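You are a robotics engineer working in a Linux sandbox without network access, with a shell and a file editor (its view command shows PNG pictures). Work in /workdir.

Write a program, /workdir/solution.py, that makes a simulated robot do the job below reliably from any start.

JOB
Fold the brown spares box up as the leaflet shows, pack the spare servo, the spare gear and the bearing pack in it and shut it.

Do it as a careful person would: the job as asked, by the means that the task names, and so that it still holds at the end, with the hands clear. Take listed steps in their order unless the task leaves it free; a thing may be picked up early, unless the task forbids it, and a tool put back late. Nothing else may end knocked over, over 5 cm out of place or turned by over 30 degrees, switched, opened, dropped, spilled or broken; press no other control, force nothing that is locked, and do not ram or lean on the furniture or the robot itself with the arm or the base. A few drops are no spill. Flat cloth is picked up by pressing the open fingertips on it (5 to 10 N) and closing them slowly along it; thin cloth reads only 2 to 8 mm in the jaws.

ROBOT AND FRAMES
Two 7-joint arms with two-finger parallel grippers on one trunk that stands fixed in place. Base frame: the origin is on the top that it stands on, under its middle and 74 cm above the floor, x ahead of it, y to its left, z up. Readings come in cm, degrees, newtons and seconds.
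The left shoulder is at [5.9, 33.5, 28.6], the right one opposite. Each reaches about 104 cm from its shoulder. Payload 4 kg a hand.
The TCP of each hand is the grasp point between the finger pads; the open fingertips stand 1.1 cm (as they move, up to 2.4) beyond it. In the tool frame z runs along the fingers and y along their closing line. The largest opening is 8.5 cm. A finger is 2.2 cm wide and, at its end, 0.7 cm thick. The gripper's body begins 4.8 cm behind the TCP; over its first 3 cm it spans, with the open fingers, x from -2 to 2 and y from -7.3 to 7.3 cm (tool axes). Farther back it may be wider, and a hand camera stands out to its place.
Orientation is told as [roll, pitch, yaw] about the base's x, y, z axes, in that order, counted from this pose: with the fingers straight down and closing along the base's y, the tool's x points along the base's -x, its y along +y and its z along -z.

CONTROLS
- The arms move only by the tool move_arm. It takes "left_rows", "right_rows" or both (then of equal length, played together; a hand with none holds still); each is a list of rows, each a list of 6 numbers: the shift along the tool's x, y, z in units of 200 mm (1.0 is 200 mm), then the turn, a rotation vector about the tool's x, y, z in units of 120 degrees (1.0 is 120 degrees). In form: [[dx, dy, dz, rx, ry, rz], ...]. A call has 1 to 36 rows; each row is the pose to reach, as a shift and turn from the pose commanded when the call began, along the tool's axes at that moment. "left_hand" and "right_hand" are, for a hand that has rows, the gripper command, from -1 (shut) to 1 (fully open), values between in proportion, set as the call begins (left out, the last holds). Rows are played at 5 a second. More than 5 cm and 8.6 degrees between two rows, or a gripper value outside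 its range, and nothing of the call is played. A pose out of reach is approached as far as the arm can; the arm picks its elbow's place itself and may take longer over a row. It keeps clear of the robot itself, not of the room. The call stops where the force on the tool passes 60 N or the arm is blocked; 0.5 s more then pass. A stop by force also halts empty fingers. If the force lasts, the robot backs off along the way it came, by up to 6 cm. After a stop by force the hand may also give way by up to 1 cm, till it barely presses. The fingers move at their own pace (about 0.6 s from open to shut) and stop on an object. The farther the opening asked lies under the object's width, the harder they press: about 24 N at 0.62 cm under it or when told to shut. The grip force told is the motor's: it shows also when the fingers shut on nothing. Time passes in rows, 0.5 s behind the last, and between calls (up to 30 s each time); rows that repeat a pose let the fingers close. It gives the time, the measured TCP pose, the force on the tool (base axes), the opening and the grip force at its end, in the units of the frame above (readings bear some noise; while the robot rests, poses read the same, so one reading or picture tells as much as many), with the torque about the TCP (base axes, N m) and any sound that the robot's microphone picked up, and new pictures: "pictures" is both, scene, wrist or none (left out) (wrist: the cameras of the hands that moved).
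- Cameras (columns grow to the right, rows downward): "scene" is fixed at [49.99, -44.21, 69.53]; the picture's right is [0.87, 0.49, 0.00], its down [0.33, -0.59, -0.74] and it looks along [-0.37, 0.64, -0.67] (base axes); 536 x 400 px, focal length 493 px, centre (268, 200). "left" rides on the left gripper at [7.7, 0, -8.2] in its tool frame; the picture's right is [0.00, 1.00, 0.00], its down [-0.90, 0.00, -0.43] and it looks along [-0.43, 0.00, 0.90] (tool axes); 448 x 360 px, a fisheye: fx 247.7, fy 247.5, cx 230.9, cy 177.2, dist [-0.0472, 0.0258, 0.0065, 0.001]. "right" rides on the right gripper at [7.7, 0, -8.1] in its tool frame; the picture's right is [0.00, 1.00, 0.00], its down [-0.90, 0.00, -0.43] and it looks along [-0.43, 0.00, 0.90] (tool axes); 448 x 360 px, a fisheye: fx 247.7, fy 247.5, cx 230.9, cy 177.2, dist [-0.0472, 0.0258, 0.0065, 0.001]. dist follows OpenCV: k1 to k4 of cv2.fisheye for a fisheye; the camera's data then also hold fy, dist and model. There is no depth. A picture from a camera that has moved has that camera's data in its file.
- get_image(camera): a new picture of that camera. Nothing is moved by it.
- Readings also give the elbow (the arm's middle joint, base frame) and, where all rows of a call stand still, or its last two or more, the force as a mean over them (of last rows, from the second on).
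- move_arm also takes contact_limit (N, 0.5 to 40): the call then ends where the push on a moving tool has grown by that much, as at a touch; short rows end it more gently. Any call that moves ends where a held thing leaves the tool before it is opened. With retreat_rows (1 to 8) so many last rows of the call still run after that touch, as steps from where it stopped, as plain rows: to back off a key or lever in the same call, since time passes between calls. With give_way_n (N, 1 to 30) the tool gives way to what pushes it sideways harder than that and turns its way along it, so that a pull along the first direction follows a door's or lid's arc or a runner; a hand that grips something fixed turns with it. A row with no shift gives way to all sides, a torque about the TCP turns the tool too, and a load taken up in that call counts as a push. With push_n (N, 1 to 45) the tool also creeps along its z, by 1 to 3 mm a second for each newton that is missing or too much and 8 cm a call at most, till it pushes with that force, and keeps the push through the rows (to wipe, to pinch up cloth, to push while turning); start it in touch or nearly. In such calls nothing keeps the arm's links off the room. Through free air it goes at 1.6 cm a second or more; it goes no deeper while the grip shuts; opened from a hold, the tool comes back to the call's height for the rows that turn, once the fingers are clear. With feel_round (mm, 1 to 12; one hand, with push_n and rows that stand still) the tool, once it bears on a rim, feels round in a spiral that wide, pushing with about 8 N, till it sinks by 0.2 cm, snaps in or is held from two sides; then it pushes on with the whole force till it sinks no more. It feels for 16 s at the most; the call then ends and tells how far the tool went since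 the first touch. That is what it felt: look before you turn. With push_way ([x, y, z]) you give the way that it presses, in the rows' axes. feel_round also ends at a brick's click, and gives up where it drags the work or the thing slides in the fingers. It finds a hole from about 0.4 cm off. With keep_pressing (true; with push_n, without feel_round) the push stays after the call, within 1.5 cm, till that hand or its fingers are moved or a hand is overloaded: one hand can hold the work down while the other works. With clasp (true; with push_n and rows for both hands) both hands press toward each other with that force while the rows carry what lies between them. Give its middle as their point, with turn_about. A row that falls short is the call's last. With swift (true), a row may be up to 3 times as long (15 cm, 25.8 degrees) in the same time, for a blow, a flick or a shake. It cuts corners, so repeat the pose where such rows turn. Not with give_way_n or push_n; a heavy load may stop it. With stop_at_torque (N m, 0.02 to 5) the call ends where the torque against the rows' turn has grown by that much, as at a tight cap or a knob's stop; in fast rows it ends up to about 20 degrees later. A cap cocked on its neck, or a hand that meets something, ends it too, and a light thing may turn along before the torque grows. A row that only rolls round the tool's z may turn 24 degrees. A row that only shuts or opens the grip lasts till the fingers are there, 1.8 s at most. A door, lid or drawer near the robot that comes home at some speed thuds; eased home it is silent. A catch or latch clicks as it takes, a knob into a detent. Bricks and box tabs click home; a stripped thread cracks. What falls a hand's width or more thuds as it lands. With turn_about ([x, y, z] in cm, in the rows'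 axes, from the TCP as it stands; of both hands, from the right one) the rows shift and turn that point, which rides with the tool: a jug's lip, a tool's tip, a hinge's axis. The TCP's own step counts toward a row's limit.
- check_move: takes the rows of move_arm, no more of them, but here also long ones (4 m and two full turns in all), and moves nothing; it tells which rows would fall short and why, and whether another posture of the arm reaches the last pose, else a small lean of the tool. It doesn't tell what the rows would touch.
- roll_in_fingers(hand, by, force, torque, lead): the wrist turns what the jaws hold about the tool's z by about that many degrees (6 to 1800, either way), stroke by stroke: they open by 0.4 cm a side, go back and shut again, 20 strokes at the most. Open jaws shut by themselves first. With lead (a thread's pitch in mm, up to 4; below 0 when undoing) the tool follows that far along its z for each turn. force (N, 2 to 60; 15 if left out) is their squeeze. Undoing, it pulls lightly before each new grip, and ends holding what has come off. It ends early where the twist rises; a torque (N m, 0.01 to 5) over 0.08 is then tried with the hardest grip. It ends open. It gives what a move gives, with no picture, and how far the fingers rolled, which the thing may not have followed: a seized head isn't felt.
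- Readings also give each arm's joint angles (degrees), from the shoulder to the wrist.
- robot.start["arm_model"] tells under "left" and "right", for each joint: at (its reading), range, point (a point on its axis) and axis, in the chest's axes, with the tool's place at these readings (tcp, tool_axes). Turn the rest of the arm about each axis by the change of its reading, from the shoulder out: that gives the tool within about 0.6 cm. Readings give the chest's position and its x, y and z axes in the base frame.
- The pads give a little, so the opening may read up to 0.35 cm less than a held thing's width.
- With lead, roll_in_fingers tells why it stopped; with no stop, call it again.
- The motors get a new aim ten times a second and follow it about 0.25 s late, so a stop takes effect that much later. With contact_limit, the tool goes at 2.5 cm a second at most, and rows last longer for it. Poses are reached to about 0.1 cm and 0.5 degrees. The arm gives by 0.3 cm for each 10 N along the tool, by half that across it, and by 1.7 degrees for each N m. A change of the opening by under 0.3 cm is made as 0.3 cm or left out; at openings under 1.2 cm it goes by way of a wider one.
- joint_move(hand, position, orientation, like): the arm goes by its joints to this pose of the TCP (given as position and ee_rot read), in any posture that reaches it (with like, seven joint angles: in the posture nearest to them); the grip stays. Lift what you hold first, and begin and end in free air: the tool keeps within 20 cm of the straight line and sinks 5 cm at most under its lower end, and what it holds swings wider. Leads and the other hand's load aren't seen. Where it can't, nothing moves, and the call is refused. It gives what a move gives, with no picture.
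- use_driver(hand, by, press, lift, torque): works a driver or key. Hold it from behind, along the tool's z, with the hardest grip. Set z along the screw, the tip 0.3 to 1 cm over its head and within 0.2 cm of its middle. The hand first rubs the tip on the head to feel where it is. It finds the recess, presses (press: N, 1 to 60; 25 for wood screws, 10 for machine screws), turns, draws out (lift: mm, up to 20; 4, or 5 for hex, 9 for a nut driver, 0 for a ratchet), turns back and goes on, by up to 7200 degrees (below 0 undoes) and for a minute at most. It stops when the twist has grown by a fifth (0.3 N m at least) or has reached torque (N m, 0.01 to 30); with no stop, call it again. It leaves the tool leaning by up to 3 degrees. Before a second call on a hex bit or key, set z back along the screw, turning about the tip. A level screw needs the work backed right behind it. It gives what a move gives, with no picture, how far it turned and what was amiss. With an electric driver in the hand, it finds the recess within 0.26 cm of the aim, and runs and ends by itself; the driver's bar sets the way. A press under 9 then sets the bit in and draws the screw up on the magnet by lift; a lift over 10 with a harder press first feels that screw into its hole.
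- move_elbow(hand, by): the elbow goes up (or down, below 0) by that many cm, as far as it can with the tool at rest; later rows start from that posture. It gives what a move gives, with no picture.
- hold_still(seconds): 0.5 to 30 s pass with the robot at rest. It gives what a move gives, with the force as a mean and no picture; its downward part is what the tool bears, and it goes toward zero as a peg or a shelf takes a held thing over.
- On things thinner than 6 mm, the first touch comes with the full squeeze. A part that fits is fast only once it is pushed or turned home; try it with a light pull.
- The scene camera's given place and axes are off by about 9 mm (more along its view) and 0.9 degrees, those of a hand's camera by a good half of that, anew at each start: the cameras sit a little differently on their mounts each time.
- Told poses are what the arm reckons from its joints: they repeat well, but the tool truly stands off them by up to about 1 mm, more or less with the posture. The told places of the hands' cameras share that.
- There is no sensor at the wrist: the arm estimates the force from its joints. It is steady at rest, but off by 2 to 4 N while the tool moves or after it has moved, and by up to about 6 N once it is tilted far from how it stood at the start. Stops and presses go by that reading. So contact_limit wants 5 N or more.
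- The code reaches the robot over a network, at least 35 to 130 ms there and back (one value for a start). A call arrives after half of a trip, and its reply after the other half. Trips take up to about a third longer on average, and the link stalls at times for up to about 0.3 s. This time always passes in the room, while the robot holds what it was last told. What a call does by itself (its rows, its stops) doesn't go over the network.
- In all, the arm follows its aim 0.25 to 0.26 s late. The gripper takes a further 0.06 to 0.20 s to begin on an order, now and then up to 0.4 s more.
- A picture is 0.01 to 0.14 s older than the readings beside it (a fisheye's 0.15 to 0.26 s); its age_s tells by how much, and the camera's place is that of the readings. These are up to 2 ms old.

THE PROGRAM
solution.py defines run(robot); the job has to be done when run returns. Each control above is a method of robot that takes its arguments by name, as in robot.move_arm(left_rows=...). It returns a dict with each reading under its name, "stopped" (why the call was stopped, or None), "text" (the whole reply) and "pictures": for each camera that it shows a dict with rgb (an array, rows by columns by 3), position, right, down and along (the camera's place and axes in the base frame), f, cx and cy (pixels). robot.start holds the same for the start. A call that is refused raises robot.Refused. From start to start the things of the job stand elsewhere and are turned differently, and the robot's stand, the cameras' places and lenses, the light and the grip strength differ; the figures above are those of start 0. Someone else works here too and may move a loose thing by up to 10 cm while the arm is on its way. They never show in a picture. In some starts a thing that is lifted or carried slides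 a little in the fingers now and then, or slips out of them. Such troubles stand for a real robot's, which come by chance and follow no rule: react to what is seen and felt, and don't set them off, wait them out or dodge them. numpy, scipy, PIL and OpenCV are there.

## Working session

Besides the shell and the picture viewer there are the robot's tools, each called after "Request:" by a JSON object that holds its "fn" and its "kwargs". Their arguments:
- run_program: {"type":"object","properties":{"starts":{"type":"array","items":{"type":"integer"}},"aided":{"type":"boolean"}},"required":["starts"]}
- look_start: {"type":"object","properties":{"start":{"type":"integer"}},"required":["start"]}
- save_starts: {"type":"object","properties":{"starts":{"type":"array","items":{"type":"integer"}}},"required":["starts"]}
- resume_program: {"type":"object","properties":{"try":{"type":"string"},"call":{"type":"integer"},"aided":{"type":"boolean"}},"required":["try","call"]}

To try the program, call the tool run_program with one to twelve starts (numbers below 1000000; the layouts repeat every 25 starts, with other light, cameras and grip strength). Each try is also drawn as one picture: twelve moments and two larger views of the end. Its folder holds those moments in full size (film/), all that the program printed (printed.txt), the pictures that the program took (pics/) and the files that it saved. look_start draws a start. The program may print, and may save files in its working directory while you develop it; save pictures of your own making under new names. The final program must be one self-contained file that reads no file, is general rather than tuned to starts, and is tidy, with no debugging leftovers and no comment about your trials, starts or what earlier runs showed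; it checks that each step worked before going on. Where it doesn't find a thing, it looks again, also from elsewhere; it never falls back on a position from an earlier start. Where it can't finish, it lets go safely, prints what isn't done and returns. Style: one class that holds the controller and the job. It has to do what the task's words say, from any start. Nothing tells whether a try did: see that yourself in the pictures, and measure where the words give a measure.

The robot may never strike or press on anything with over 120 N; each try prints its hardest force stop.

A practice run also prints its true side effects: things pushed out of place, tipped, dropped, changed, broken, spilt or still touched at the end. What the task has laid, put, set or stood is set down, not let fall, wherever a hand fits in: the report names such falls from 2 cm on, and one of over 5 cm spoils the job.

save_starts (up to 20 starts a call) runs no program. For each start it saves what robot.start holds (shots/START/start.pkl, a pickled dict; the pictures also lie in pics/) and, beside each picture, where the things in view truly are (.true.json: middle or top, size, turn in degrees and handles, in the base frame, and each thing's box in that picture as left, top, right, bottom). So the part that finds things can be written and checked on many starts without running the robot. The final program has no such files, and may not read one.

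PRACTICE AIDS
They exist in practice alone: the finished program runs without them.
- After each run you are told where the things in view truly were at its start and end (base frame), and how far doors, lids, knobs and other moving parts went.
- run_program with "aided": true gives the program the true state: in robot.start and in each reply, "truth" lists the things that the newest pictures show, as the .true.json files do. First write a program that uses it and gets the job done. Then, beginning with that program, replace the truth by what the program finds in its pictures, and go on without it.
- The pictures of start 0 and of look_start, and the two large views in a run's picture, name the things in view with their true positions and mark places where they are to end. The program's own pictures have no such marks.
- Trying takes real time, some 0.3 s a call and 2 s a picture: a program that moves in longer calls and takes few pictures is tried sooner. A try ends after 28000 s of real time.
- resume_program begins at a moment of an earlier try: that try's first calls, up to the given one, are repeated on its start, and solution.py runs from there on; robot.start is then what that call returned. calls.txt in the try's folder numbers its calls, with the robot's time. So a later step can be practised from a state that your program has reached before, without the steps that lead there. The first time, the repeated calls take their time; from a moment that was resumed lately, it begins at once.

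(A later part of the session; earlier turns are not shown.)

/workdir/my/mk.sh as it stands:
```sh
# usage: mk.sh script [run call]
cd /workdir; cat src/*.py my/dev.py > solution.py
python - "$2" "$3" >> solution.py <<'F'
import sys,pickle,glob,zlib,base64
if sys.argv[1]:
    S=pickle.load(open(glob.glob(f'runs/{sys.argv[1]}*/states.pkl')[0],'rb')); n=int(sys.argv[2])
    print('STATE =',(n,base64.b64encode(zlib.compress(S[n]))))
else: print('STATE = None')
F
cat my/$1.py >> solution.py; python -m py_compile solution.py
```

```bash
cd /workdir; sed -n 120,200p my/dev.py; cat my/jv.py; sed -n 635,720p runs/119_start5245/calls.txt | cut -c1-140; sh my/mk.sh z6 116_start870020 793
```

```text
    u = spin(Z, s.pose[2]); p, R = s.measured(h); s.robot.fresh = set()
    for c in cams: s.robot.get_image(camera=c)
    q, A = s.robot.box(); o = ''
    if cams:
        o = f"box {to_local(s.pose, [*q[:2], 0])[:2].round(1).tolist()} " + str({short(k): round(v) for k, v in A.items() if abs(v - s.seen.get(k, -9)) > 1.5 and (k in s.seen or abs(v) > 2)}).replace("'", '')
        s.seen.update({k: v for k, v in A.items() if abs(v - s.seen.get(k, -9)) > 1.5})
    print(tag, 'tip', to_local(s.pose, p + TIP * R[:, 2]).round(2).tolist(), 'lag', ((s.position[h] - p) @ u).round(2).tolist(), 'F', s.force(h) @ u, o)
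BoxPacker.seen = {}
def _feel(old, s, hand, place, outward, force):
    r = old(s, hand, place, outward, force); p = s.measured(hand)[0]
    e = float((p - place) @ outward + EDGE_GAP)
    print('  edge', r, round(e, 2), 'lag', round(float((p - s.position[hand]) @ outward), 2), 'z', round(float((p - place)[2]), 2), 'F', round(float(s.force(hand) @ outward), 1), round(float(s.force(hand)[2]), 1), 'NOTE' if abs(e) > 0.7 or not r else ''); return r
wrapm('feel_edge', _feel)
def _hold(old, s, hand, place, way, force):
    r = old(s, hand, place, way, force); u = spin(Z, s.pose[2]); o = ''
    if HOLDLOG:
        s.robot.get_image(camera='scene'); q, _ = s.robot.box()
        if q is not None: o = f'box {to_local(s.pose, [*q[:2], 0])[:2].round(2).tolist()} {wrap(q[2] - s.pose[2]):.1f}'
    print('  hold', 'NOTE none' if r is None else (r @ u)[:2].round(2).tolist(), s.force(hand) @ u, o); return r
wrapm('take_hold', _hold)
HOLDLOG = False
def _nudge(old, s, name):
    p = s.items[name]; r = old(s, name); t = s.robot.T.get(name)
    print('  NOTE nudge', s.robot.n, name, p.round(), '->', s.items[name], r, t and (t['centre'], t['tilt'])); return r
wrapm('nudge', _nudge)
def _seek(old, s, name):
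    print('  NOTE seek', s.robot.n, name); old(s, name)
wrapm('seek_item', _seek)
def _roll(old, s, hand, places):
    s.peak = 0; r = old(s, hand, places); print('  roll', r, 'peak', round(s.peak), 'NOTE' if s.peak > 25 or not r else ''); return r
wrapm('roll_over', _roll)
def _play(old, s, hand, *a, **k):
    r = old(s, hand, *a, **k); s.peak = max(getattr(s, 'peak', 0), s.force(hand)[2]); return r
wrapm('play', _play)
def _settle(old, s, hand, position, turn):
    e = s.posture_error(hand); t = s.reading['t']; q = s.reading[hand + '_joint angles']; r = old(s, hand, position, turn)
    if e > 110 and s.room is not None: print('  NOTE unwind', s.robot.n, hand, q, r)
    elif s.room is not None: print('  posture', s.robot.n, hand, round(e), 'bend', q[5], r or 'NOTE refused', f"{s.reading['t'] - t:.1f}s", round(s.posture_error(hand)))
    return r
wrapm('take_posture', _settle)
def _hover(old, s, name, *a):
    p = s.items[name]; r = old(s, name, *a)
    if not r: print('  NOTE hover', s.robot.n, name, p, s.items[name])
    return r
wrapm('hover', _hover)
def _close(old, s, name):
    s.closing = 1; r = old(s, name); s.closing = 0; return r
wrapm('close_shots', _close)
def run(robot): dev_run(robot, BoxPacker.do_steps if STATE else BoxPacker.do_job, STATE)
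635 1137.5 s move_arm
636 1138.9 s move_elbow
637 1139.6 s move_arm
638 1142.8 s move_arm
639 1143.7 s move_arm
640 1147.4 s move_arm
641 1148.3 s move_elbow
642 1149.2 s move_arm
643 1151.0 s move_arm
644 1152.4 s move_arm
645 1153.5 s move_arm
646 1154.6 s hold_still
647 1154.7 s get_image
648 1154.9 s get_image
649 1155.0 s get_image
650 1156.3 s move_elbow
651 1158.3 s move_arm
652 1159.1 s move_arm
653 1160.3 s hold_still
654 1160.4 s get_image
655 1161.9 s move_arm
656 1162.7 s move_arm
657 1163.8 s hold_still
658 1164.0 s get_image
659 1166.1 s move_arm
660 1166.9 s move_arm
661 1168.0 s hold_still
662 1168.2 s get_image
663 1176.2 s move_arm
664 1177.7 s move_arm
665 1179.0 s move_elbow
666 1179.8 s move_arm
667 1186.2 s move_arm
668 1187.9 s move_elbow
669 1188.7 s move_arm
670 1189.9 s hold_still
671 1190.0 s get_image
672 1198.2 s move_arm
673 1199.0 s move_arm
674 1199.9 s move_arm
675 1204.1 s move_arm
676 1204.9 s move_arm
677 1206.1 s hold_still
678 1206.2 s get_image
679 1207.7 s move_arm
680 1208.5 s move_arm
681 1209.6 s hold_still
682 1209.8 s get_image
683 1212.6 s move_arm
684 1214.3 s move_elbow
685 1215.1 s move_arm
686 1216.2 s hold_still
687 1216.4 s get_image
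688 1222.4 s move_arm
689 1224.4 s move_elbow
690 1225.2 s move_arm
691 1232.0 s move_arm
692 1233.4 s move_elbow
693 1234.2 s move_arm
694 1235.4 s move_arm
695 1237.3 s move_arm
696 1239.7 s move_arm
697 1242.2 s move_arm
698 1243.6 s move_arm
699 1244.6 s move_arm
700 1245.8 s hold_still
701 1245.9 s get_image
702 1246.0 s get_image
703 1246.2 s get_image
704 1252.6 s move_arm
705 1253.5 s move_elbow
706 1254.3 s move_arm
707 1258.4 s move_arm
708 1259.3 s move_elbow
709 1260.2 s move_arm
710 1261.3 s hold_still
711 1261.4 s get_image
712 1262.9 s move_arm
713 1263.9 s move_elbow
714 1264.7 s move_arm
715 1265.8 s hold_still
716 1266.1 s get_image
717 1268.1 s move_arm
718 1269.4 s move_elbow
719 1270.4 s move_elbow
720 1271.2 s move_arm
```

Request:
{"fn": "resume_program", "kwargs": {"try": "119_start5245", "call": 645, "aided": true}}

```text
start 5245: the program ran to its end; ended at 1220 s after 41 calls; force stops 0; side effects: none; picture: runs/121_start5245/film.png
truly, at the start (base frame, cm): brown spares box middle [12.4, -15.0, 0.2], turned 177.0 degrees; spare servo middle [15.4, 21.7, 1.0], turned 127.0 degrees; brown spares box inside top [12.4, -15.1, 0.3], turned 177.0 degrees; spare gear middle [1.0, 9.4, 1.0], turned 35.0 degrees; bearing pack middle [16.9, -56.8, 1.1], turned 1.0 degrees; box leaflet middle [41.5, -22.0, 13.3], turned -103.0 degrees; brown spares box left front ear middle [25.0, -5.4, 0.2], turned to -0.0 degrees (shut 90.0, open 0.0); brown spares box left side middle [24.5, -15.6, 0.2], turned to 0.0 degrees (shut 90.0, open 0.0); brown spares box left lid wing middle [22.3, -35.5, 0.2], turned to 0.0 degrees (shut 90.0, open 0.0); brown spares box left back ear middle [23.9, -25.6, 0.2], turned to 0.0 degrees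 (shut 90.0, open 0.0)
truly, at the end (base frame, cm): brown spares box middle [33.6, 30.5, 0.2], turned 177.0 degrees; spare servo middle [38.5, 31.6, 1.3], turned 38.0 degrees; brown spares box inside top [33.6, 30.4, 0.3], turned 177.0 degrees; spare gear middle [2.0, -54.1, 1.0], turned -144.0 degrees; bearing pack middle [16.9, -56.8, 1.1], turned 1.0 degrees; brown spares box left side middle [43.2, 30.0, 2.6], turned to 89.8 degrees (shut 90.0, open 0.0); brown spares box wall top middle [34.0, 37.9, 5.0], turned to 89.2 degrees (shut 90.0, open 0.0); brown spares box inner wall middle [34.0, 37.5, 2.6], turned to 89.9 degrees (shut 90.0, open 0.0); brown spares box front wall middle [34.0, 38.2, 2.6], turned to 89.4 degrees (shut 90.0, open 0.0); brown spares box left back ear middle [40.1, 23.0, 2.6], turned to 93.2 degrees (shut 90.0, open 0.0); brown spares box back wall middle [33.1, 20.9, 1.6], turned to 35.5 degrees (shut 90.0, open 0.0); brown spares box right side middle [23.9, 31.1, 2.6], turned to 89.1 degrees (shut 90.0, open 0.0); brown spares box right back ear middle [26.2, 23.7, 2.6], turned to 92.2 degrees (shut 90.0, open 0.0); brown spares box left lid wing middle [41.7, 13.4, 8.8], turned to 94.4 degrees (shut 90.0, open 0.0); brown spares box lid middle [32.6, 13.1, 7.1], turned to -0.1 degrees (shut 90.0, open 0.0); brown spares box right lid wing middle [23.6, 14.5, 8.8], turned to 93.2 degrees (shut 90.0, open 0.0)
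truly, parts that move: brown spares box left front ear turns from 90 (shut) to 0 (open) degrees: -0 at the start, -0 to 89.6 on the way, 89.6 at the end; brown spares box left side turns from 90 (shut) to 0 (open) degrees: 0 at the start, 0 to 89.8 on the way, 89.8 at the end; brown spares box left lid wing turns from 90 (shut) to 0 (open) degrees: 0 at the start, 0 to 94.4 on the way, 94.4 at the end; brown spares box left back ear turns from 90 (shut) to 0 (open) degrees: 0 at the start, 0 to 93.2 on the way, 93.2 at the end; brown spares box wall top turns from 90 (shut) to 0 (open) degrees: 89.2 at the start, 89.2 to 89.2 on the way, 89.2 at the end; brown spares box inner wall turns from 90 (shut) to 0 (open) degrees: 89.9 at the start, 89.9 to 89.9 on the way, 89.9 at the end; brown spares box front wall turns from 90 (shut) to 0 (open) degrees: 89.4 at the start, 89.4 to 89.4 on the way, 89.4 at the end; brown spares box back wall turns from 90 (shut) to 0 (open) degrees: 35.5 at the start, 35.5 to 35.5 on the way, 35.5 at the end
FINISHED
```

```bash
cd /workdir; cut -c1-200 runs/121_start5245/log.txt
```

```text
found [ 60.3  21.3 -66. ]
== 797 pack spare servo
  carry 4 spare servo [ 60.  21. -66.] -> [ 60.3  21.3 -66. ] False ([60.0, 21.5, 1.0], 180)
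  carry 4 spare servo [ 60.  21. -66.] -> [ 60.3  21.3 -66. ] False ([60.0, 21.5, 1.0], 180)
  posture 7 left 18 bend 29.8 True 1.7s 0
  NOTE nudge 19 spare servo [ 60.  21. -66.] -> [ 53.5  22.8 -38.6] True ([53.3, 23.2, 1.0], 180)
  posture 31 left 14 bend 32.4 True 1.6s 1
  carry 41 spare servo [ 54.  23. -39.] -> [ 38.4  31.8 210. ] True ([38.5, 31.6, 1.3], 180)
FINISHED
t=1219 calls=41 real=35
```

Request:
{"fn": "resume_program", "kwargs": {"try": "119_start5245", "call": 699, "aided": true}}

```text
start 5245: the program ran to its end; ended at 1332 s after 45 calls; force stops 0; side effects: none; picture: runs/122_start5245/film.png
truly, at the start (base frame, cm): brown spares box middle [12.4, -15.0, 0.2], turned 177.0 degrees; spare servo middle [15.4, 21.7, 1.0], turned 127.0 degrees; brown spares box inside top [12.4, -15.1, 0.3], turned 177.0 degrees; spare gear middle [1.0, 9.4, 1.0], turned 35.0 degrees; bearing pack middle [16.9, -56.8, 1.1], turned 1.0 degrees; box leaflet middle [41.5, -22.0, 13.3], turned -103.0 degrees; brown spares box left front ear middle [25.0, -5.4, 0.2], turned to -0.0 degrees (shut 90.0, open 0.0); brown spares box left side middle [24.5, -15.6, 0.2], turned to 0.0 degrees (shut 90.0, open 0.0); brown spares box left lid wing middle [22.3, -35.5, 0.2], turned to 0.0 degrees (shut 90.0, open 0.0); brown spares box left back ear middle [23.9, -25.6, 0.2], turned to 0.0 degrees (shut 90.0, open 0.0)
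truly, at the end (base frame, cm): brown spares box middle [32.7, 30.6, 0.2], turned 170.0 degrees; spare servo middle [38.1, 31.8, 1.3], turned -24.0 degrees; brown spares box inside top [32.7, 30.5, 0.3], turned 170.0 degrees; spare gear middle [2.0, -54.1, 1.0], turned -144.0 degrees; bearing pack middle [16.9, -56.8, 1.1], turned 1.0 degrees; brown spares box left side middle [42.2, 29.0, 2.6], turned to 89.8 degrees (shut 90.0, open 0.0); brown spares box wall top middle [34.0, 37.9, 5.0], turned to 89.2 degrees (shut 90.0, open 0.0); brown spares box inner wall middle [33.9, 37.5, 2.6], turned to 89.9 degrees (shut 90.0, open 0.0); brown spares box front wall middle [34.0, 38.2, 2.6], turned to 89.4 degrees (shut 90.0, open 0.0); brown spares box left back ear middle [38.4, 22.4, 2.6], turned to 93.2 degrees (shut 90.0, open 0.0); brown spares box back wall middle [31.1, 21.2, 1.6], turned to 35.7 degrees (shut 90.0, open 0.0); brown spares box right side middle [23.2, 32.3, 2.6], turned to 89.1 degrees (shut 90.0, open 0.0); brown spares box right back ear middle [24.6, 24.7, 2.6], turned to 92.2 degrees (shut 90.0, open 0.0); brown spares box left lid wing middle [38.8, 12.7, 8.8], turned to 94.5 degrees (shut 90.0, open 0.0); brown spares box lid middle [29.8, 13.5, 7.1], turned to -0.4 degrees (shut 90.0, open 0.0); brown spares box right lid wing middle [20.9, 15.8, 8.8], turned to 93.2 degrees (shut 90.0, open 0.0)
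truly, parts that move: brown spares box left front ear turns from 90 (shut) to 0 (open) degrees: -0 at the start, -0 to -0 on the way, -0 at the end; brown spares box left side turns from 90 (shut) to 0 (open) degrees: 0 at the start, 0 to 89.8 on the way, 89.8 at the end; brown spares box left lid wing turns from 90 (shut) to 0 (open) degrees: 0 at the start, 0 to 94.6 on the way, 94.5 at the end; brown spares box left back ear turns from 90 (shut) to 0 (open) degrees: 0 at the start, 0 to 93.2 on the way, 93.2 at the end; brown spares box wall top turns from 90 (shut) to 0 (open) degrees: 89.2 at the start, 89.2 to 89.2 on the way, 89.2 at the end; brown spares box inner wall turns from 90 (shut) to 0 (open) degrees: 89.9 at the start, 89.9 to 89.9 on the way, 89.9 at the end; brown spares box front wall turns from 90 (shut) to 0 (open) degrees: 89.4 at the start, 89.4 to 89.4 on the way, 89.4 at the end; brown spares box back wall turns from 90 (shut) to 0 (open) degrees: 35.5 at the start, 35.5 to 35.7 on the way, 35.7 at the end
FINISHED
```

```bash
cd /workdir; cut -c1-200 runs/122_start5245/log.txt; sed -n 200,460p src/f_job.py; cat src/g_end.py
```

```text
found [ 61.6  21.9 -42.7]
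== 797 pack spare servo
  carry 4 spare servo [ 62.  22. -43.] -> [ 61.6  21.9 -42.7] False ([62.0, 22.2, 1.0], 180)
  carry 4 spare servo [ 62.  22. -43.] -> [ 61.6  21.9 -42.7] False ([62.0, 22.2, 1.0], 180)
  posture 9 left 19 bend 32.4 True 1.6s 1
  NOTE nudge 21 spare servo [ 62.  22. -43.] -> [ 55.6  25.8 -43.3] True ([55.7, 26.5, 1.0], 180)
  carry 45 spare servo [ 56.  26. -43.] -> [ 38.4  31.8 150. ] True ([38.1, 31.8, 1.3], 180)
FINISHED
t=1332 calls=45 real=39
                self.make_plan()
            else:
                self.tow(entry)
        raise Unfinished("the box could not be moved to where the arms reach it")

    def bring_hands(self, hand, i, k):
        """Bring both hands over their places for the next step.  Returns whether they got there."""
        step = self.steps[self.plan[0].name]
        moves = [(arm, *(part[0] for part in self.placed(self.pose, stroke, index)), stroke.openings[0])
                 for arm, stroke, index in ((OTHER[hand], step.hold, k), (hand, step.work, i))]
        if self.arm_gap(*moves[0]) < 2.0:
            moves.reverse()
        try:
            self.go(*moves[0])
            self.travel(*moves[1])
        except Unfinished:
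            for arm in HANDS:
                self.park(arm)
            return False
        return True

    def engage(self):
        """Get the box and both hands ready for the next step.  Returns the working hand and both variants."""
        for _ in range(4):
            choice = self.reach_station()
            if self.bring_hands(*choice):
                before, stayed = self.pose, self.look()
                if not self.has_moved(before, self.pose) and (stayed or self.bring_hands(*choice)):
                    return choice
        raise Unfinished("the hands could not be brought to the box")

    def overbend(self, hand, seconds):
        """Make up for the arm's give at the end of a swing, and stay there while the crease sets."""
        goal = self.position[hand]
        for _ in range(2):
            lag = goal - self.measured(hand)[0]
            if np.linalg.norm(lag) > 0.12 and np.linalg.norm(self.force(hand)) < 20.0:
                self.shift(hand, lag * min(1.0, 0.7 / np.linalg.norm(lag)))
        self.wait(seconds)

    def feel_edge(self, hand, place, outward, force):
        """Slide the fingers along the table until they bear on a flat panel's edge.  Returns whether they do."""
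        self.follow(hand, [place - 0.15 * Z], step=0.25)
        rest, way = self.force(hand) @ outward, EDGE_GAP - 0.3
        while (place - self.measured(hand)[0]) @ outward < EDGE_GAP + 1.5:
            if self.shift(hand, -way * outward, step=0.2):
                break
            missing = force - (self.force(hand) @ outward - rest)
            if missing < 1.0:
                return True
            way = np.clip(0.035 * missing, 0.12, 0.4)
        return False

    def swing_panel(self, name, hand, places, attempt):
        """Crease a panel or an ear, then let it spring back under the fingers.  Returns whether it was swung."""
        swing = np.array([state[name] for state in self.steps[name].work.states])
        outward = spin(Z, self.pose[2]) @ PANELS[name][2]
        if self.follow(hand, [places[1] + 0.8 * Z * (name in CREASES)], contact_limit=12.0):
            return False
        flat = name in CREASES and self.angles.get(name, 0.0) < 12.0
        if flat and self.feel_edge(hand, places[1], outward, 14.0 + 2.0 * min(attempt, 3)):
            places = places + ((self.measured(hand)[0] - places[1]) @ outward + EDGE_GAP) * outward
            places += np.outer(np.interp(swing, [20, 70], [1.0, 0.0]), self.position[hand] - places[2])
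            stopped = self.follow(hand, places[3:12], step=0.2) or self.follow(hand, places[12:])
        else:
            stopped = self.follow(hand, places[1:])
        if stopped and np.linalg.norm(self.position[hand] - places[-1]) > 2.0:
            return False
        self.overbend(hand, {"inner wall": 3.0, "lid flap": 0.5}.get(name, 15.0))
        self.follow(hand, places[swing > 0.4 * swing[-1]][::-2])
        self.shift(hand, (1.5 * outward if name in CREASES else 0.0) + 0.5 * Z)
        return True

    def raise_front_wall(self, hand, places):
        """Swing the front wall up by the inner wall.  Returns whether the fingers had hold of that."""
        if self.follow(hand, places[1:2], contact_limit=12.0):
            return False
        self.grip(hand, 0.0)
        pinched = self.opening(hand) > 0.12
        if pinched:
            self.follow(hand, places[2:])
            self.wait(5.0)
            self.follow(hand, places[-1:-8:-1])
        for _ in range(2):
            self.grip(hand, 4.0)
        return pinched

    def rub_down(self, hand, lean):
        """Keep the fingers flat against the inner wall and draw it down, by friction and by the step above the pads."""
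        frame = spin(Z, self.pose[2])
        for _ in range(36):
            _, squeeze, press = self.force(hand) @ frame
            position, turn = self.measured(hand)
            _, y, z = to_local(self.pose, position + TIP * turn[:, 2])
            if press > (38.0 if self.clicked else 42.0) or z < 0.9 or y < -7.6:
                return
            skew = np.clip(0.7 * (np.degrees(-turn[:, 2] @ frame[:, 1]) - lean), -1.0, 1.0)
            step = [0.0, np.clip(0.04 * (squeeze - 21.0), -0.3, 0.1), -0.28 * (squeeze > 17.0 or press > 8.0)]
            if self.shift(hand, frame @ step, turns=spin(frame @ X, skew) @ self.turn[hand], step=0.11):
                return

    def roll_over(self, hand, places):
        """Push the front wall up and take the fingers down inside it.  Returns whether they got there.

        The inner wall may land on the ears' tips; it slides off as the fingers go on toward the front.
        """
        if self.follow(hand, places[:2]) or self.follow(hand, places[2:6], step=0.5, contact_limit=20.0):
            return False
        for x, y, z in places[6:]:
            lowest = self.position[hand][2] - (48.0 - self.force(hand)[2]) / 28.0
            self.follow(hand, [(x, y, max(z, lowest))], step=0.15)
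        self.angles["inner wall"] = max(self.angles["inner wall"], 55.0)
        return self.measured(hand)[0][2] < places[-1, 2] + 1.5

    def level_ridge(self, hand, place):
        """Press down the strip that joins the front wall to the latched inner wall, so that it lies level."""
        self.follow(hand, [np.append(spot[:2], 6.5 + TIP) for spot in (self.position[hand], place)])
        if self.touch(hand, -2.0 * Z):
            self.push(hand, 44.0, -Z, np.zeros((24, 3)))
        self.let_go(hand, rise=1.0)

    def latch_inner_wall(self, hand):
        """Roll the inner wall over the ears and rub it down.  Returns whether its tabs clicked home."""
        frame, turn = spin(Z, self.pose[2]), self.turn[hand]
        places = to_world(self.pose, on_tips((frame.T @ turn)[None], roll_path(self.angles)[0])[0])
        self.clicked = False
        if self.roll_over(hand, places):
            self.angles.update(UNLATCHED)
            for lean in (0.0, 1.0, -0.7):
                self.rub_down(hand, lean)
                if self.clicked:
                    break
                self.shift(hand, (places[-1] - self.position[hand]) * Z, step=0.2)
            at_wall = self.measured(hand)[0]
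            self.follow(hand, [at_wall + 0.3 * Z], step=0.3)
            self.follow(hand, [self.position[hand] + frame @ [0.0, 1.5, 0.3]], turn, step=0.5)
            if self.clicked:
                self.level_ridge(hand, at_wall - frame @ Y)
        return self.clicked

    def raise_back_wall(self, hand, places):
        """Swing the back wall up with the lid.  Returns whether the hand went all the way."""
        stopped = self.follow(hand, places[1:3], step=1.0) or self.follow(hand, places[3:])
        if not stopped:
            self.wait(15.0)
            self.follow(hand, places[:12:-1])
        self.shift(hand, spin(Z, self.pose[2]) @ [0.0, 3.0, 3.0])
        return not stopped

    def shut_lid(self, rear, paths):
        """Shut the lid with both hands.  Returns whether its flap went in and it went down."""
        front, phases, frame = OTHER[rear], self.steps["lid"].work.phases, spin(Z, self.pose[2])

        def part(hand, phase, step, **options):
            places, turns = paths[hand]
            return self.follow(hand, places[phases == phase] + drift, turns[phases == phase], step=step, **options)

        drift = self.take_hold(front, paths[front][0][1], frame @ BRACE, 35.0)
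        if drift is None:
            self.let_go(front, -frame @ BRACE)
            return False
        self.pose = self.pose + drift
        part(rear, "push", 2.0)
        self.let_go(front, -frame @ BRACE, 0.2)
        part(front, "unbrace", 2.0)
        part(front, "reach", 4.0)
        part(front, "take", 0.5)
        part(rear, "stop", 3.0)
        tucked = not part(front, "tuck", 0.3, contact_limit=18.0)
        part(front, "leave", 0.15)
        part(front, "over", 2.0)
        shut = tucked and not part(front, "press", 0.2, contact_limit=20.0)
        if shut:
            self.wait(15.0)
        self.shift(front, 3.0 * Z, step=0.3)
        self.shift(rear, frame @ [0.0, 2.0, 0.0], step=0.3)
        self.shift(front, 7.0 * Z)
        self.shift(rear, 10.0 * Z)
        return shut

    def fold_held(self, name, hand, paths, attempt):
        """Fold with one hand while the other holds the box down.  Returns whether the stroke went through."""
        for arm, (places, turns) in paths.items():
            self.follow(arm, places[:1], turns[:1])
        drift = self.take_hold(OTHER[hand], paths[OTHER[hand]][0][-1], -Z, 45.0 if name == "wall top" else 38.0)
        through = False
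        if drift is not None:
            self.pose, places = self.pose + drift, paths[hand][0] + drift
            if name == "front wall":
                through = self.raise_front_wall(hand, places)
            elif name == "wall top":
                through = self.latch_inner_wall(hand)
            elif name == "back wall":
                through = self.raise_back_wall(hand, places)
            else:
                through = self.swing_panel(name, hand, places, attempt)
            height = max(self.position[hand][2] + 4.0, 9.5)
            self.follow(hand, [np.append(place[:2], height) for place in (self.position[hand], places[0])])
        self.let_go(OTHER[hand])
        return through

    def fold_next(self, attempt):
        """Try the next step of the plan once.  Returns its name and whether it worked."""
        hand, i, k = self.engage()
        name = self.plan[0].name
        step = self.steps[name]
        paths = {hand: self.placed(self.pose, step.work, i), OTHER[hand]: self.placed(self.pose, step.hold, k)}
        step.work.cost[i] += 1.5                # another try had better go about it differently
        step.hold.cost[k] += 1.0
        through = self.shut_lid(hand, paths) if name == "lid" else self.fold_held(name, hand, paths, attempt)
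        return name, self.check_step(name, through)

    def check_step(self, name, through):
        """See whether a step has worked; look again closely unless its stroke went through and it seems so."""
        def enough():
            return all(self.angles[crease] >= least for crease, least in ENOUGH[name].items())

        before = self.angles
        self.look(name, through)
        if not (through and enough()):
            likely, shots = through or enough(), self.close_shots(name)
            self.angles = before
            self.look(name, likely, shots)
        if enough():
            self.angles.update({crease: angle for crease, angle in OUTCOME[name].items() if crease not in ENOUGH[name]})
        return enough()

    # ---------------------------------------------------------------------------------- the job
    def do_job(self):
        """Look round, plan, and work through the plan."""
        self.survey()
        self.make_plan()
        self.reach_station()
        self.study_blank()
        self.do_steps()

    def do_steps(self):
        """Fold step by step, trying each up to six times, and pack the items before the lid is shut."""
        attempt = 0
        while self.plan:
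            if self.plan[0].name == "lid":
                self.reach_station()
                for name in ITEMS:
                    if name not in self.packed:
                        self.pack(name)
            name, worked = self.fold_next(attempt)
            attempt = 0 if worked else attempt + 1
            if worked:
                self.done.append(self.plan.pop(0).name)
            elif attempt == 6:
                raise Unfinished(f"the {name} did not stay folded")
        for hand in HANDS:
            self.park(hand)

    def withdraw(self):
        """Set down what is carried, let go of the card, and lift the hands off."""
        for hand in HANDS:
            self.resync(hand)
            if self.loads[hand]:
                self.touch(hand, (1.5 - self.position[hand][2]) * Z, limit=8.0, step=0.5)
            if self.loads[hand] or 0.12 < self.opening(hand) < 0.8:
                self.grip(hand, min(self.opening(hand) + 1.5, 8.5))
        for hand in sorted(HANDS, key=lambda hand: -self.position[hand][2]):
            self.shift(hand, max(18.0 - self.position[hand][2], 0.0) * Z, contact_limit=15.0)

    def run(self):
        try:
            self.do_job()
        except Exception as trouble:            # whatever stops the job, the hands must let go safely
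            unfolded = [f"fold the {name}" for stage in remaining(STAGES, self.done) for name in stage]
            unpacked = [f"pack the {name}" for name in ITEMS if name not in self.packed]
            print(f"Stopped: {trouble}.  Not done: {', '.join(unfolded + unpacked) or 'clear the hands'}.")
            self.withdraw()
        else:
            print("The box is folded, packed and shut.")


def run(robot):
    BoxPacker(robot).run()
```

```bash
cd /workdir; sed -n 1,110p src/a_geom.py; ls my/*.png | head -50
```

```text
"""Fold the spares box, pack the servo, the gear and the bearing pack in it, and shut it.

Lengths are in cm, angles in degrees, forces in newtons.  The box frame has its origin under the
middle of the box's floor, x toward the right side wall, y toward the lid and z up.
"""
from types import SimpleNamespace

import cv2
import numpy as np
from scipy.ndimage import map_coordinates
from scipy.optimize import least_squares
from scipy.spatial.distance import cdist
from scipy.spatial.transform import Rotation

HANDS = ("left", "right")
CAMERAS = (*HANDS, "scene")
OTHER = {"left": "right", "right": "left"}
X, Y, Z = np.eye(3)

# ------------------------------------------------------------------------------------ the robot
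TOOL_DOWN = np.diag([-1.0, 1.0, -1.0])
SHOULDER = {"left": np.array([6.0, 33.0, 28.58]), "right": np.array([6.0, -33.0, 28.58])}
UPPER_ARM, FOREARM, WRIST = 42.08, 31.43, 30.95
# The arm is planned with its elbow upright, which leaves six joints.
JOINT_LOW = np.array([-150.0, -40.0, 8.0, -130.0, 10.0, -165.0])
JOINT_HIGH = np.array([150.0, 120.0, 143.0, 130.0, 114.0, 165.0])
JOINT_LEVER = np.array([0.8, 0.9, 0.7, 0.4, 0.5, 0.25])    # about how far a degree of each moves the hand
JOINT_SIGN = {"left": np.array([-1, 1, 1, 1, 1, 1]), "right": np.array([1, 1, 1, -1, 1, -1])}
STRAIGHT_WRIST = 40.0                       # a wrist bent less than this makes the elbow drift aside
TIP = 2.38                                  # shut fingertips, beyond the TCP
LENS = 7.7                                  # how far the hand camera stands out along the tool's x
# The fixed parts of the robot, as capsules: one end, the other end, radius.
POSTS = [((6, 33, 0), (6, 33, 29), 5.2), ((6, -33, 0), (6, -33, 29), 5.2), ((0, 0, 0), (0, 0, 3), 5.3),
         ((-7, 0, 9.5), (5.5, 0, 9.5), 3.0), ((0, 0, 10), (-13, 0, 80), 2.0)]
FINGER_BALLS = 4                            # how many of an arm's balls are its fingers
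HAND_MARGIN = (5.0, 2.5)                    # what the two arms should keep apart, and must

# How far a camera may sit off its told place and axes.
MOUNT_ERROR = {"scene": [0.7, 0.7, 1.2, 0.7, 0.7, 0.7], "left": [0.35] * 6, "right": [0.35] * 6}
EASEL_SLOPE = 0.57                          # how far the leaflet leans back for each cm of height
TABLE_COLOUR = np.array([83.0, 128.0, 117.0])
# The level of the table top, in cells of 1 cm.
GROUND = np.stack(np.meshgrid(np.arange(-70.0, 110.0), np.arange(-110.0, 110.0), [0.0], indexing="ij"), -1)[:, :, 0]

# ------------------------------------------------------------------------------------ the items
# patch: length, width and heights of the coloured part; grips: azimuth of the jaws -> width between
# them; slot: its place on the box's floor.
ITEMS = {"spare servo": SimpleNamespace(patch=(3.6, 2.2, [2.0]), grips={90: 3.7}, slot=(-4.7, -1.5)),
         "spare gear": SimpleNamespace(patch=(5.0, 5.0, [0.0, 1.2]), grips=dict.fromkeys(range(0, 180, 30), 5.0),
                                       slot=(0.0, 3.2)),
         "bearing pack": SimpleNamespace(patch=(5.6, 4.0, [0.0, 2.1]), grips={90: 4.0, 0: 5.6}, slot=(4.7, -1.5))}
SERVO_OUTLINE = [(2.0, -1.85), (2.7, 0.8), (2.7, 1.05), (2.0, 1.85)]      # its right half, with the mounting tab
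DARK_LEVELS = np.geomspace(70.0, 480.0, 13)     # the brightnesses at which a servo's bare side is looked for
ITEM_RADIUS, ITEM_HEIGHT = 3.4, 2.0
TOP_LEAD = 2.5                              # how far along its way the drawing of an item is first checked
JAW_ROOM = 2.5                              # how much wider than an item the jaws come down on it

# -------------------------------------------------------------------------------------- the box
CARD = 0.3
BRACE = np.array([0.0, 0.31, -0.951])       # the way to press on the front wall's top


def _mirrored(outline):
    return outline + [(-x, y) for x, y in outline[::-1]]


def _panels():
    """The flat blank: name -> (parent, a point of the crease, outward direction, outline)."""
    panels = {
        "floor": (None, None, None, _mirrored([(9.65, -7.65), (9.65, 7.65)])),
        "front wall": ("floor", (0, -7.65), -Y, _mirrored([(9.8, -12.46), (9.8, -7.65)])),
        "wall top": ("front wall", (0, -12.46), -Y, _mirrored([(9.8, -13.09), (9.8, -12.46)])),
        "inner wall": ("wall top", (0, -13.09), -Y, _mirrored([(9.1, -17.7), (9.45, -13.09)])),
        "back wall": ("floor", (0, 7.65), Y, _mirrored([(9.8, 7.65), (9.8, 12.47)])),
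        "lid": ("back wall", (0, 12.47), Y, _mirrored([(9.35, 12.47), (9.35, 26.79)])),
        "lid flap": ("lid", (0, 26.79), Y, _mirrored([(8.8, 26.79), (7.65, 30.7)])),
    }
    for side, s in (("right", 1), ("left", -1)):
        for name, parent, crease, outward, outline in (
                ("side", "floor", (9.65, 0), s * X, [(9.65, -7.33), (14.45, -7.33), (14.45, 7.33), (9.65, 7.33)]),
                ("front ear", side + " side", (12, -7.33), -Y,
                 [(10, -13.3), (13.3, -13.3), (14.3, -11.4), (14.3, -7.33), (10, -7.33)]),
                ("back ear", side + " side", (12, 7.33), Y,
                 [(10, 7.33), (14.3, 7.33), (14.3, 10.8), (13.4, 12.85), (10, 12.85)]),
                ("lid wing", "lid", (9.2, 20), s * X,
                 [(9.2, 13.0), (10.8, 13.4), (12.1, 14.4), (12.95, 15.7), (13.25, 17.3), (13.25, 24.5), (9.2, 26.0)])):
            panels[f"{side} {name}"] = (parent, (s * crease[0], crease[1]), outward,
                                        [(s * x, y) for x, y in outline[::s]])
    return panels


PANELS = _panels()

# The steps of the folding, each named after its crease; those of one stage go in any order.
STAGES = [["right side", "left side"], ["right front ear", "left front ear", "right back ear", "left back ear"],
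          ["inner wall"], ["front wall"], ["wall top"], ["right lid wing", "left lid wing", "lid flap"],
          ["back wall"], ["lid"]]
# The angles to which the card springs back after each step.
OUTCOME = {**{name: {name: 85.0} for name in STAGES[0]}, **{name: {name: 93.0} for name in STAGES[1]},
           "inner wall": {"inner wall": 68.0}, "front wall": {"front wall": 50.0, "inner wall": 35.0},
           "wall top": dict.fromkeys(["front wall", "wall top", "inner wall", *STAGES[0], *STAGES[1][:2]], 90.0),
           "right lid wing": {"right lid wing": 93.0}, "left lid wing": {"left lid wing": 93.0},
           "lid flap": {"lid flap": 46.0}, "back wall": {"back wall": 39.0, "lid": 0.0},
           "lid": dict.fromkeys(["back wall", "lid", "lid flap", *STAGES[1][2:]], 90.0)}
# Those of an inner wall that has been rolled over, but whose tabs have not caught.
UNLATCHED = {"front wall": 52.0, "wall top": 39.0, "inner wall": 72.0}
# A step has worked if these creases stay at these angles or more.
ENOUGH = {**{name: {name: 74.0} for name in STAGES[0]}, **{name: {name: 82.0} for name in STAGES[1]},
          "inner wall": {"inner wall": 52.0}, "front wall": {"front wall": 35.0, "inner wall": 10.0},
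          "wall top": {"front wall": 78.0, "right side": 70.0, "left side": 70.0},
my/hands.png
my/leafA.png
my/leafB.png
my/m.png
my/m2.png
my/o0.png
my/o1.png
my/o2.png
my/orthoall.png
my/scenes.png
my/scenes2.png
```

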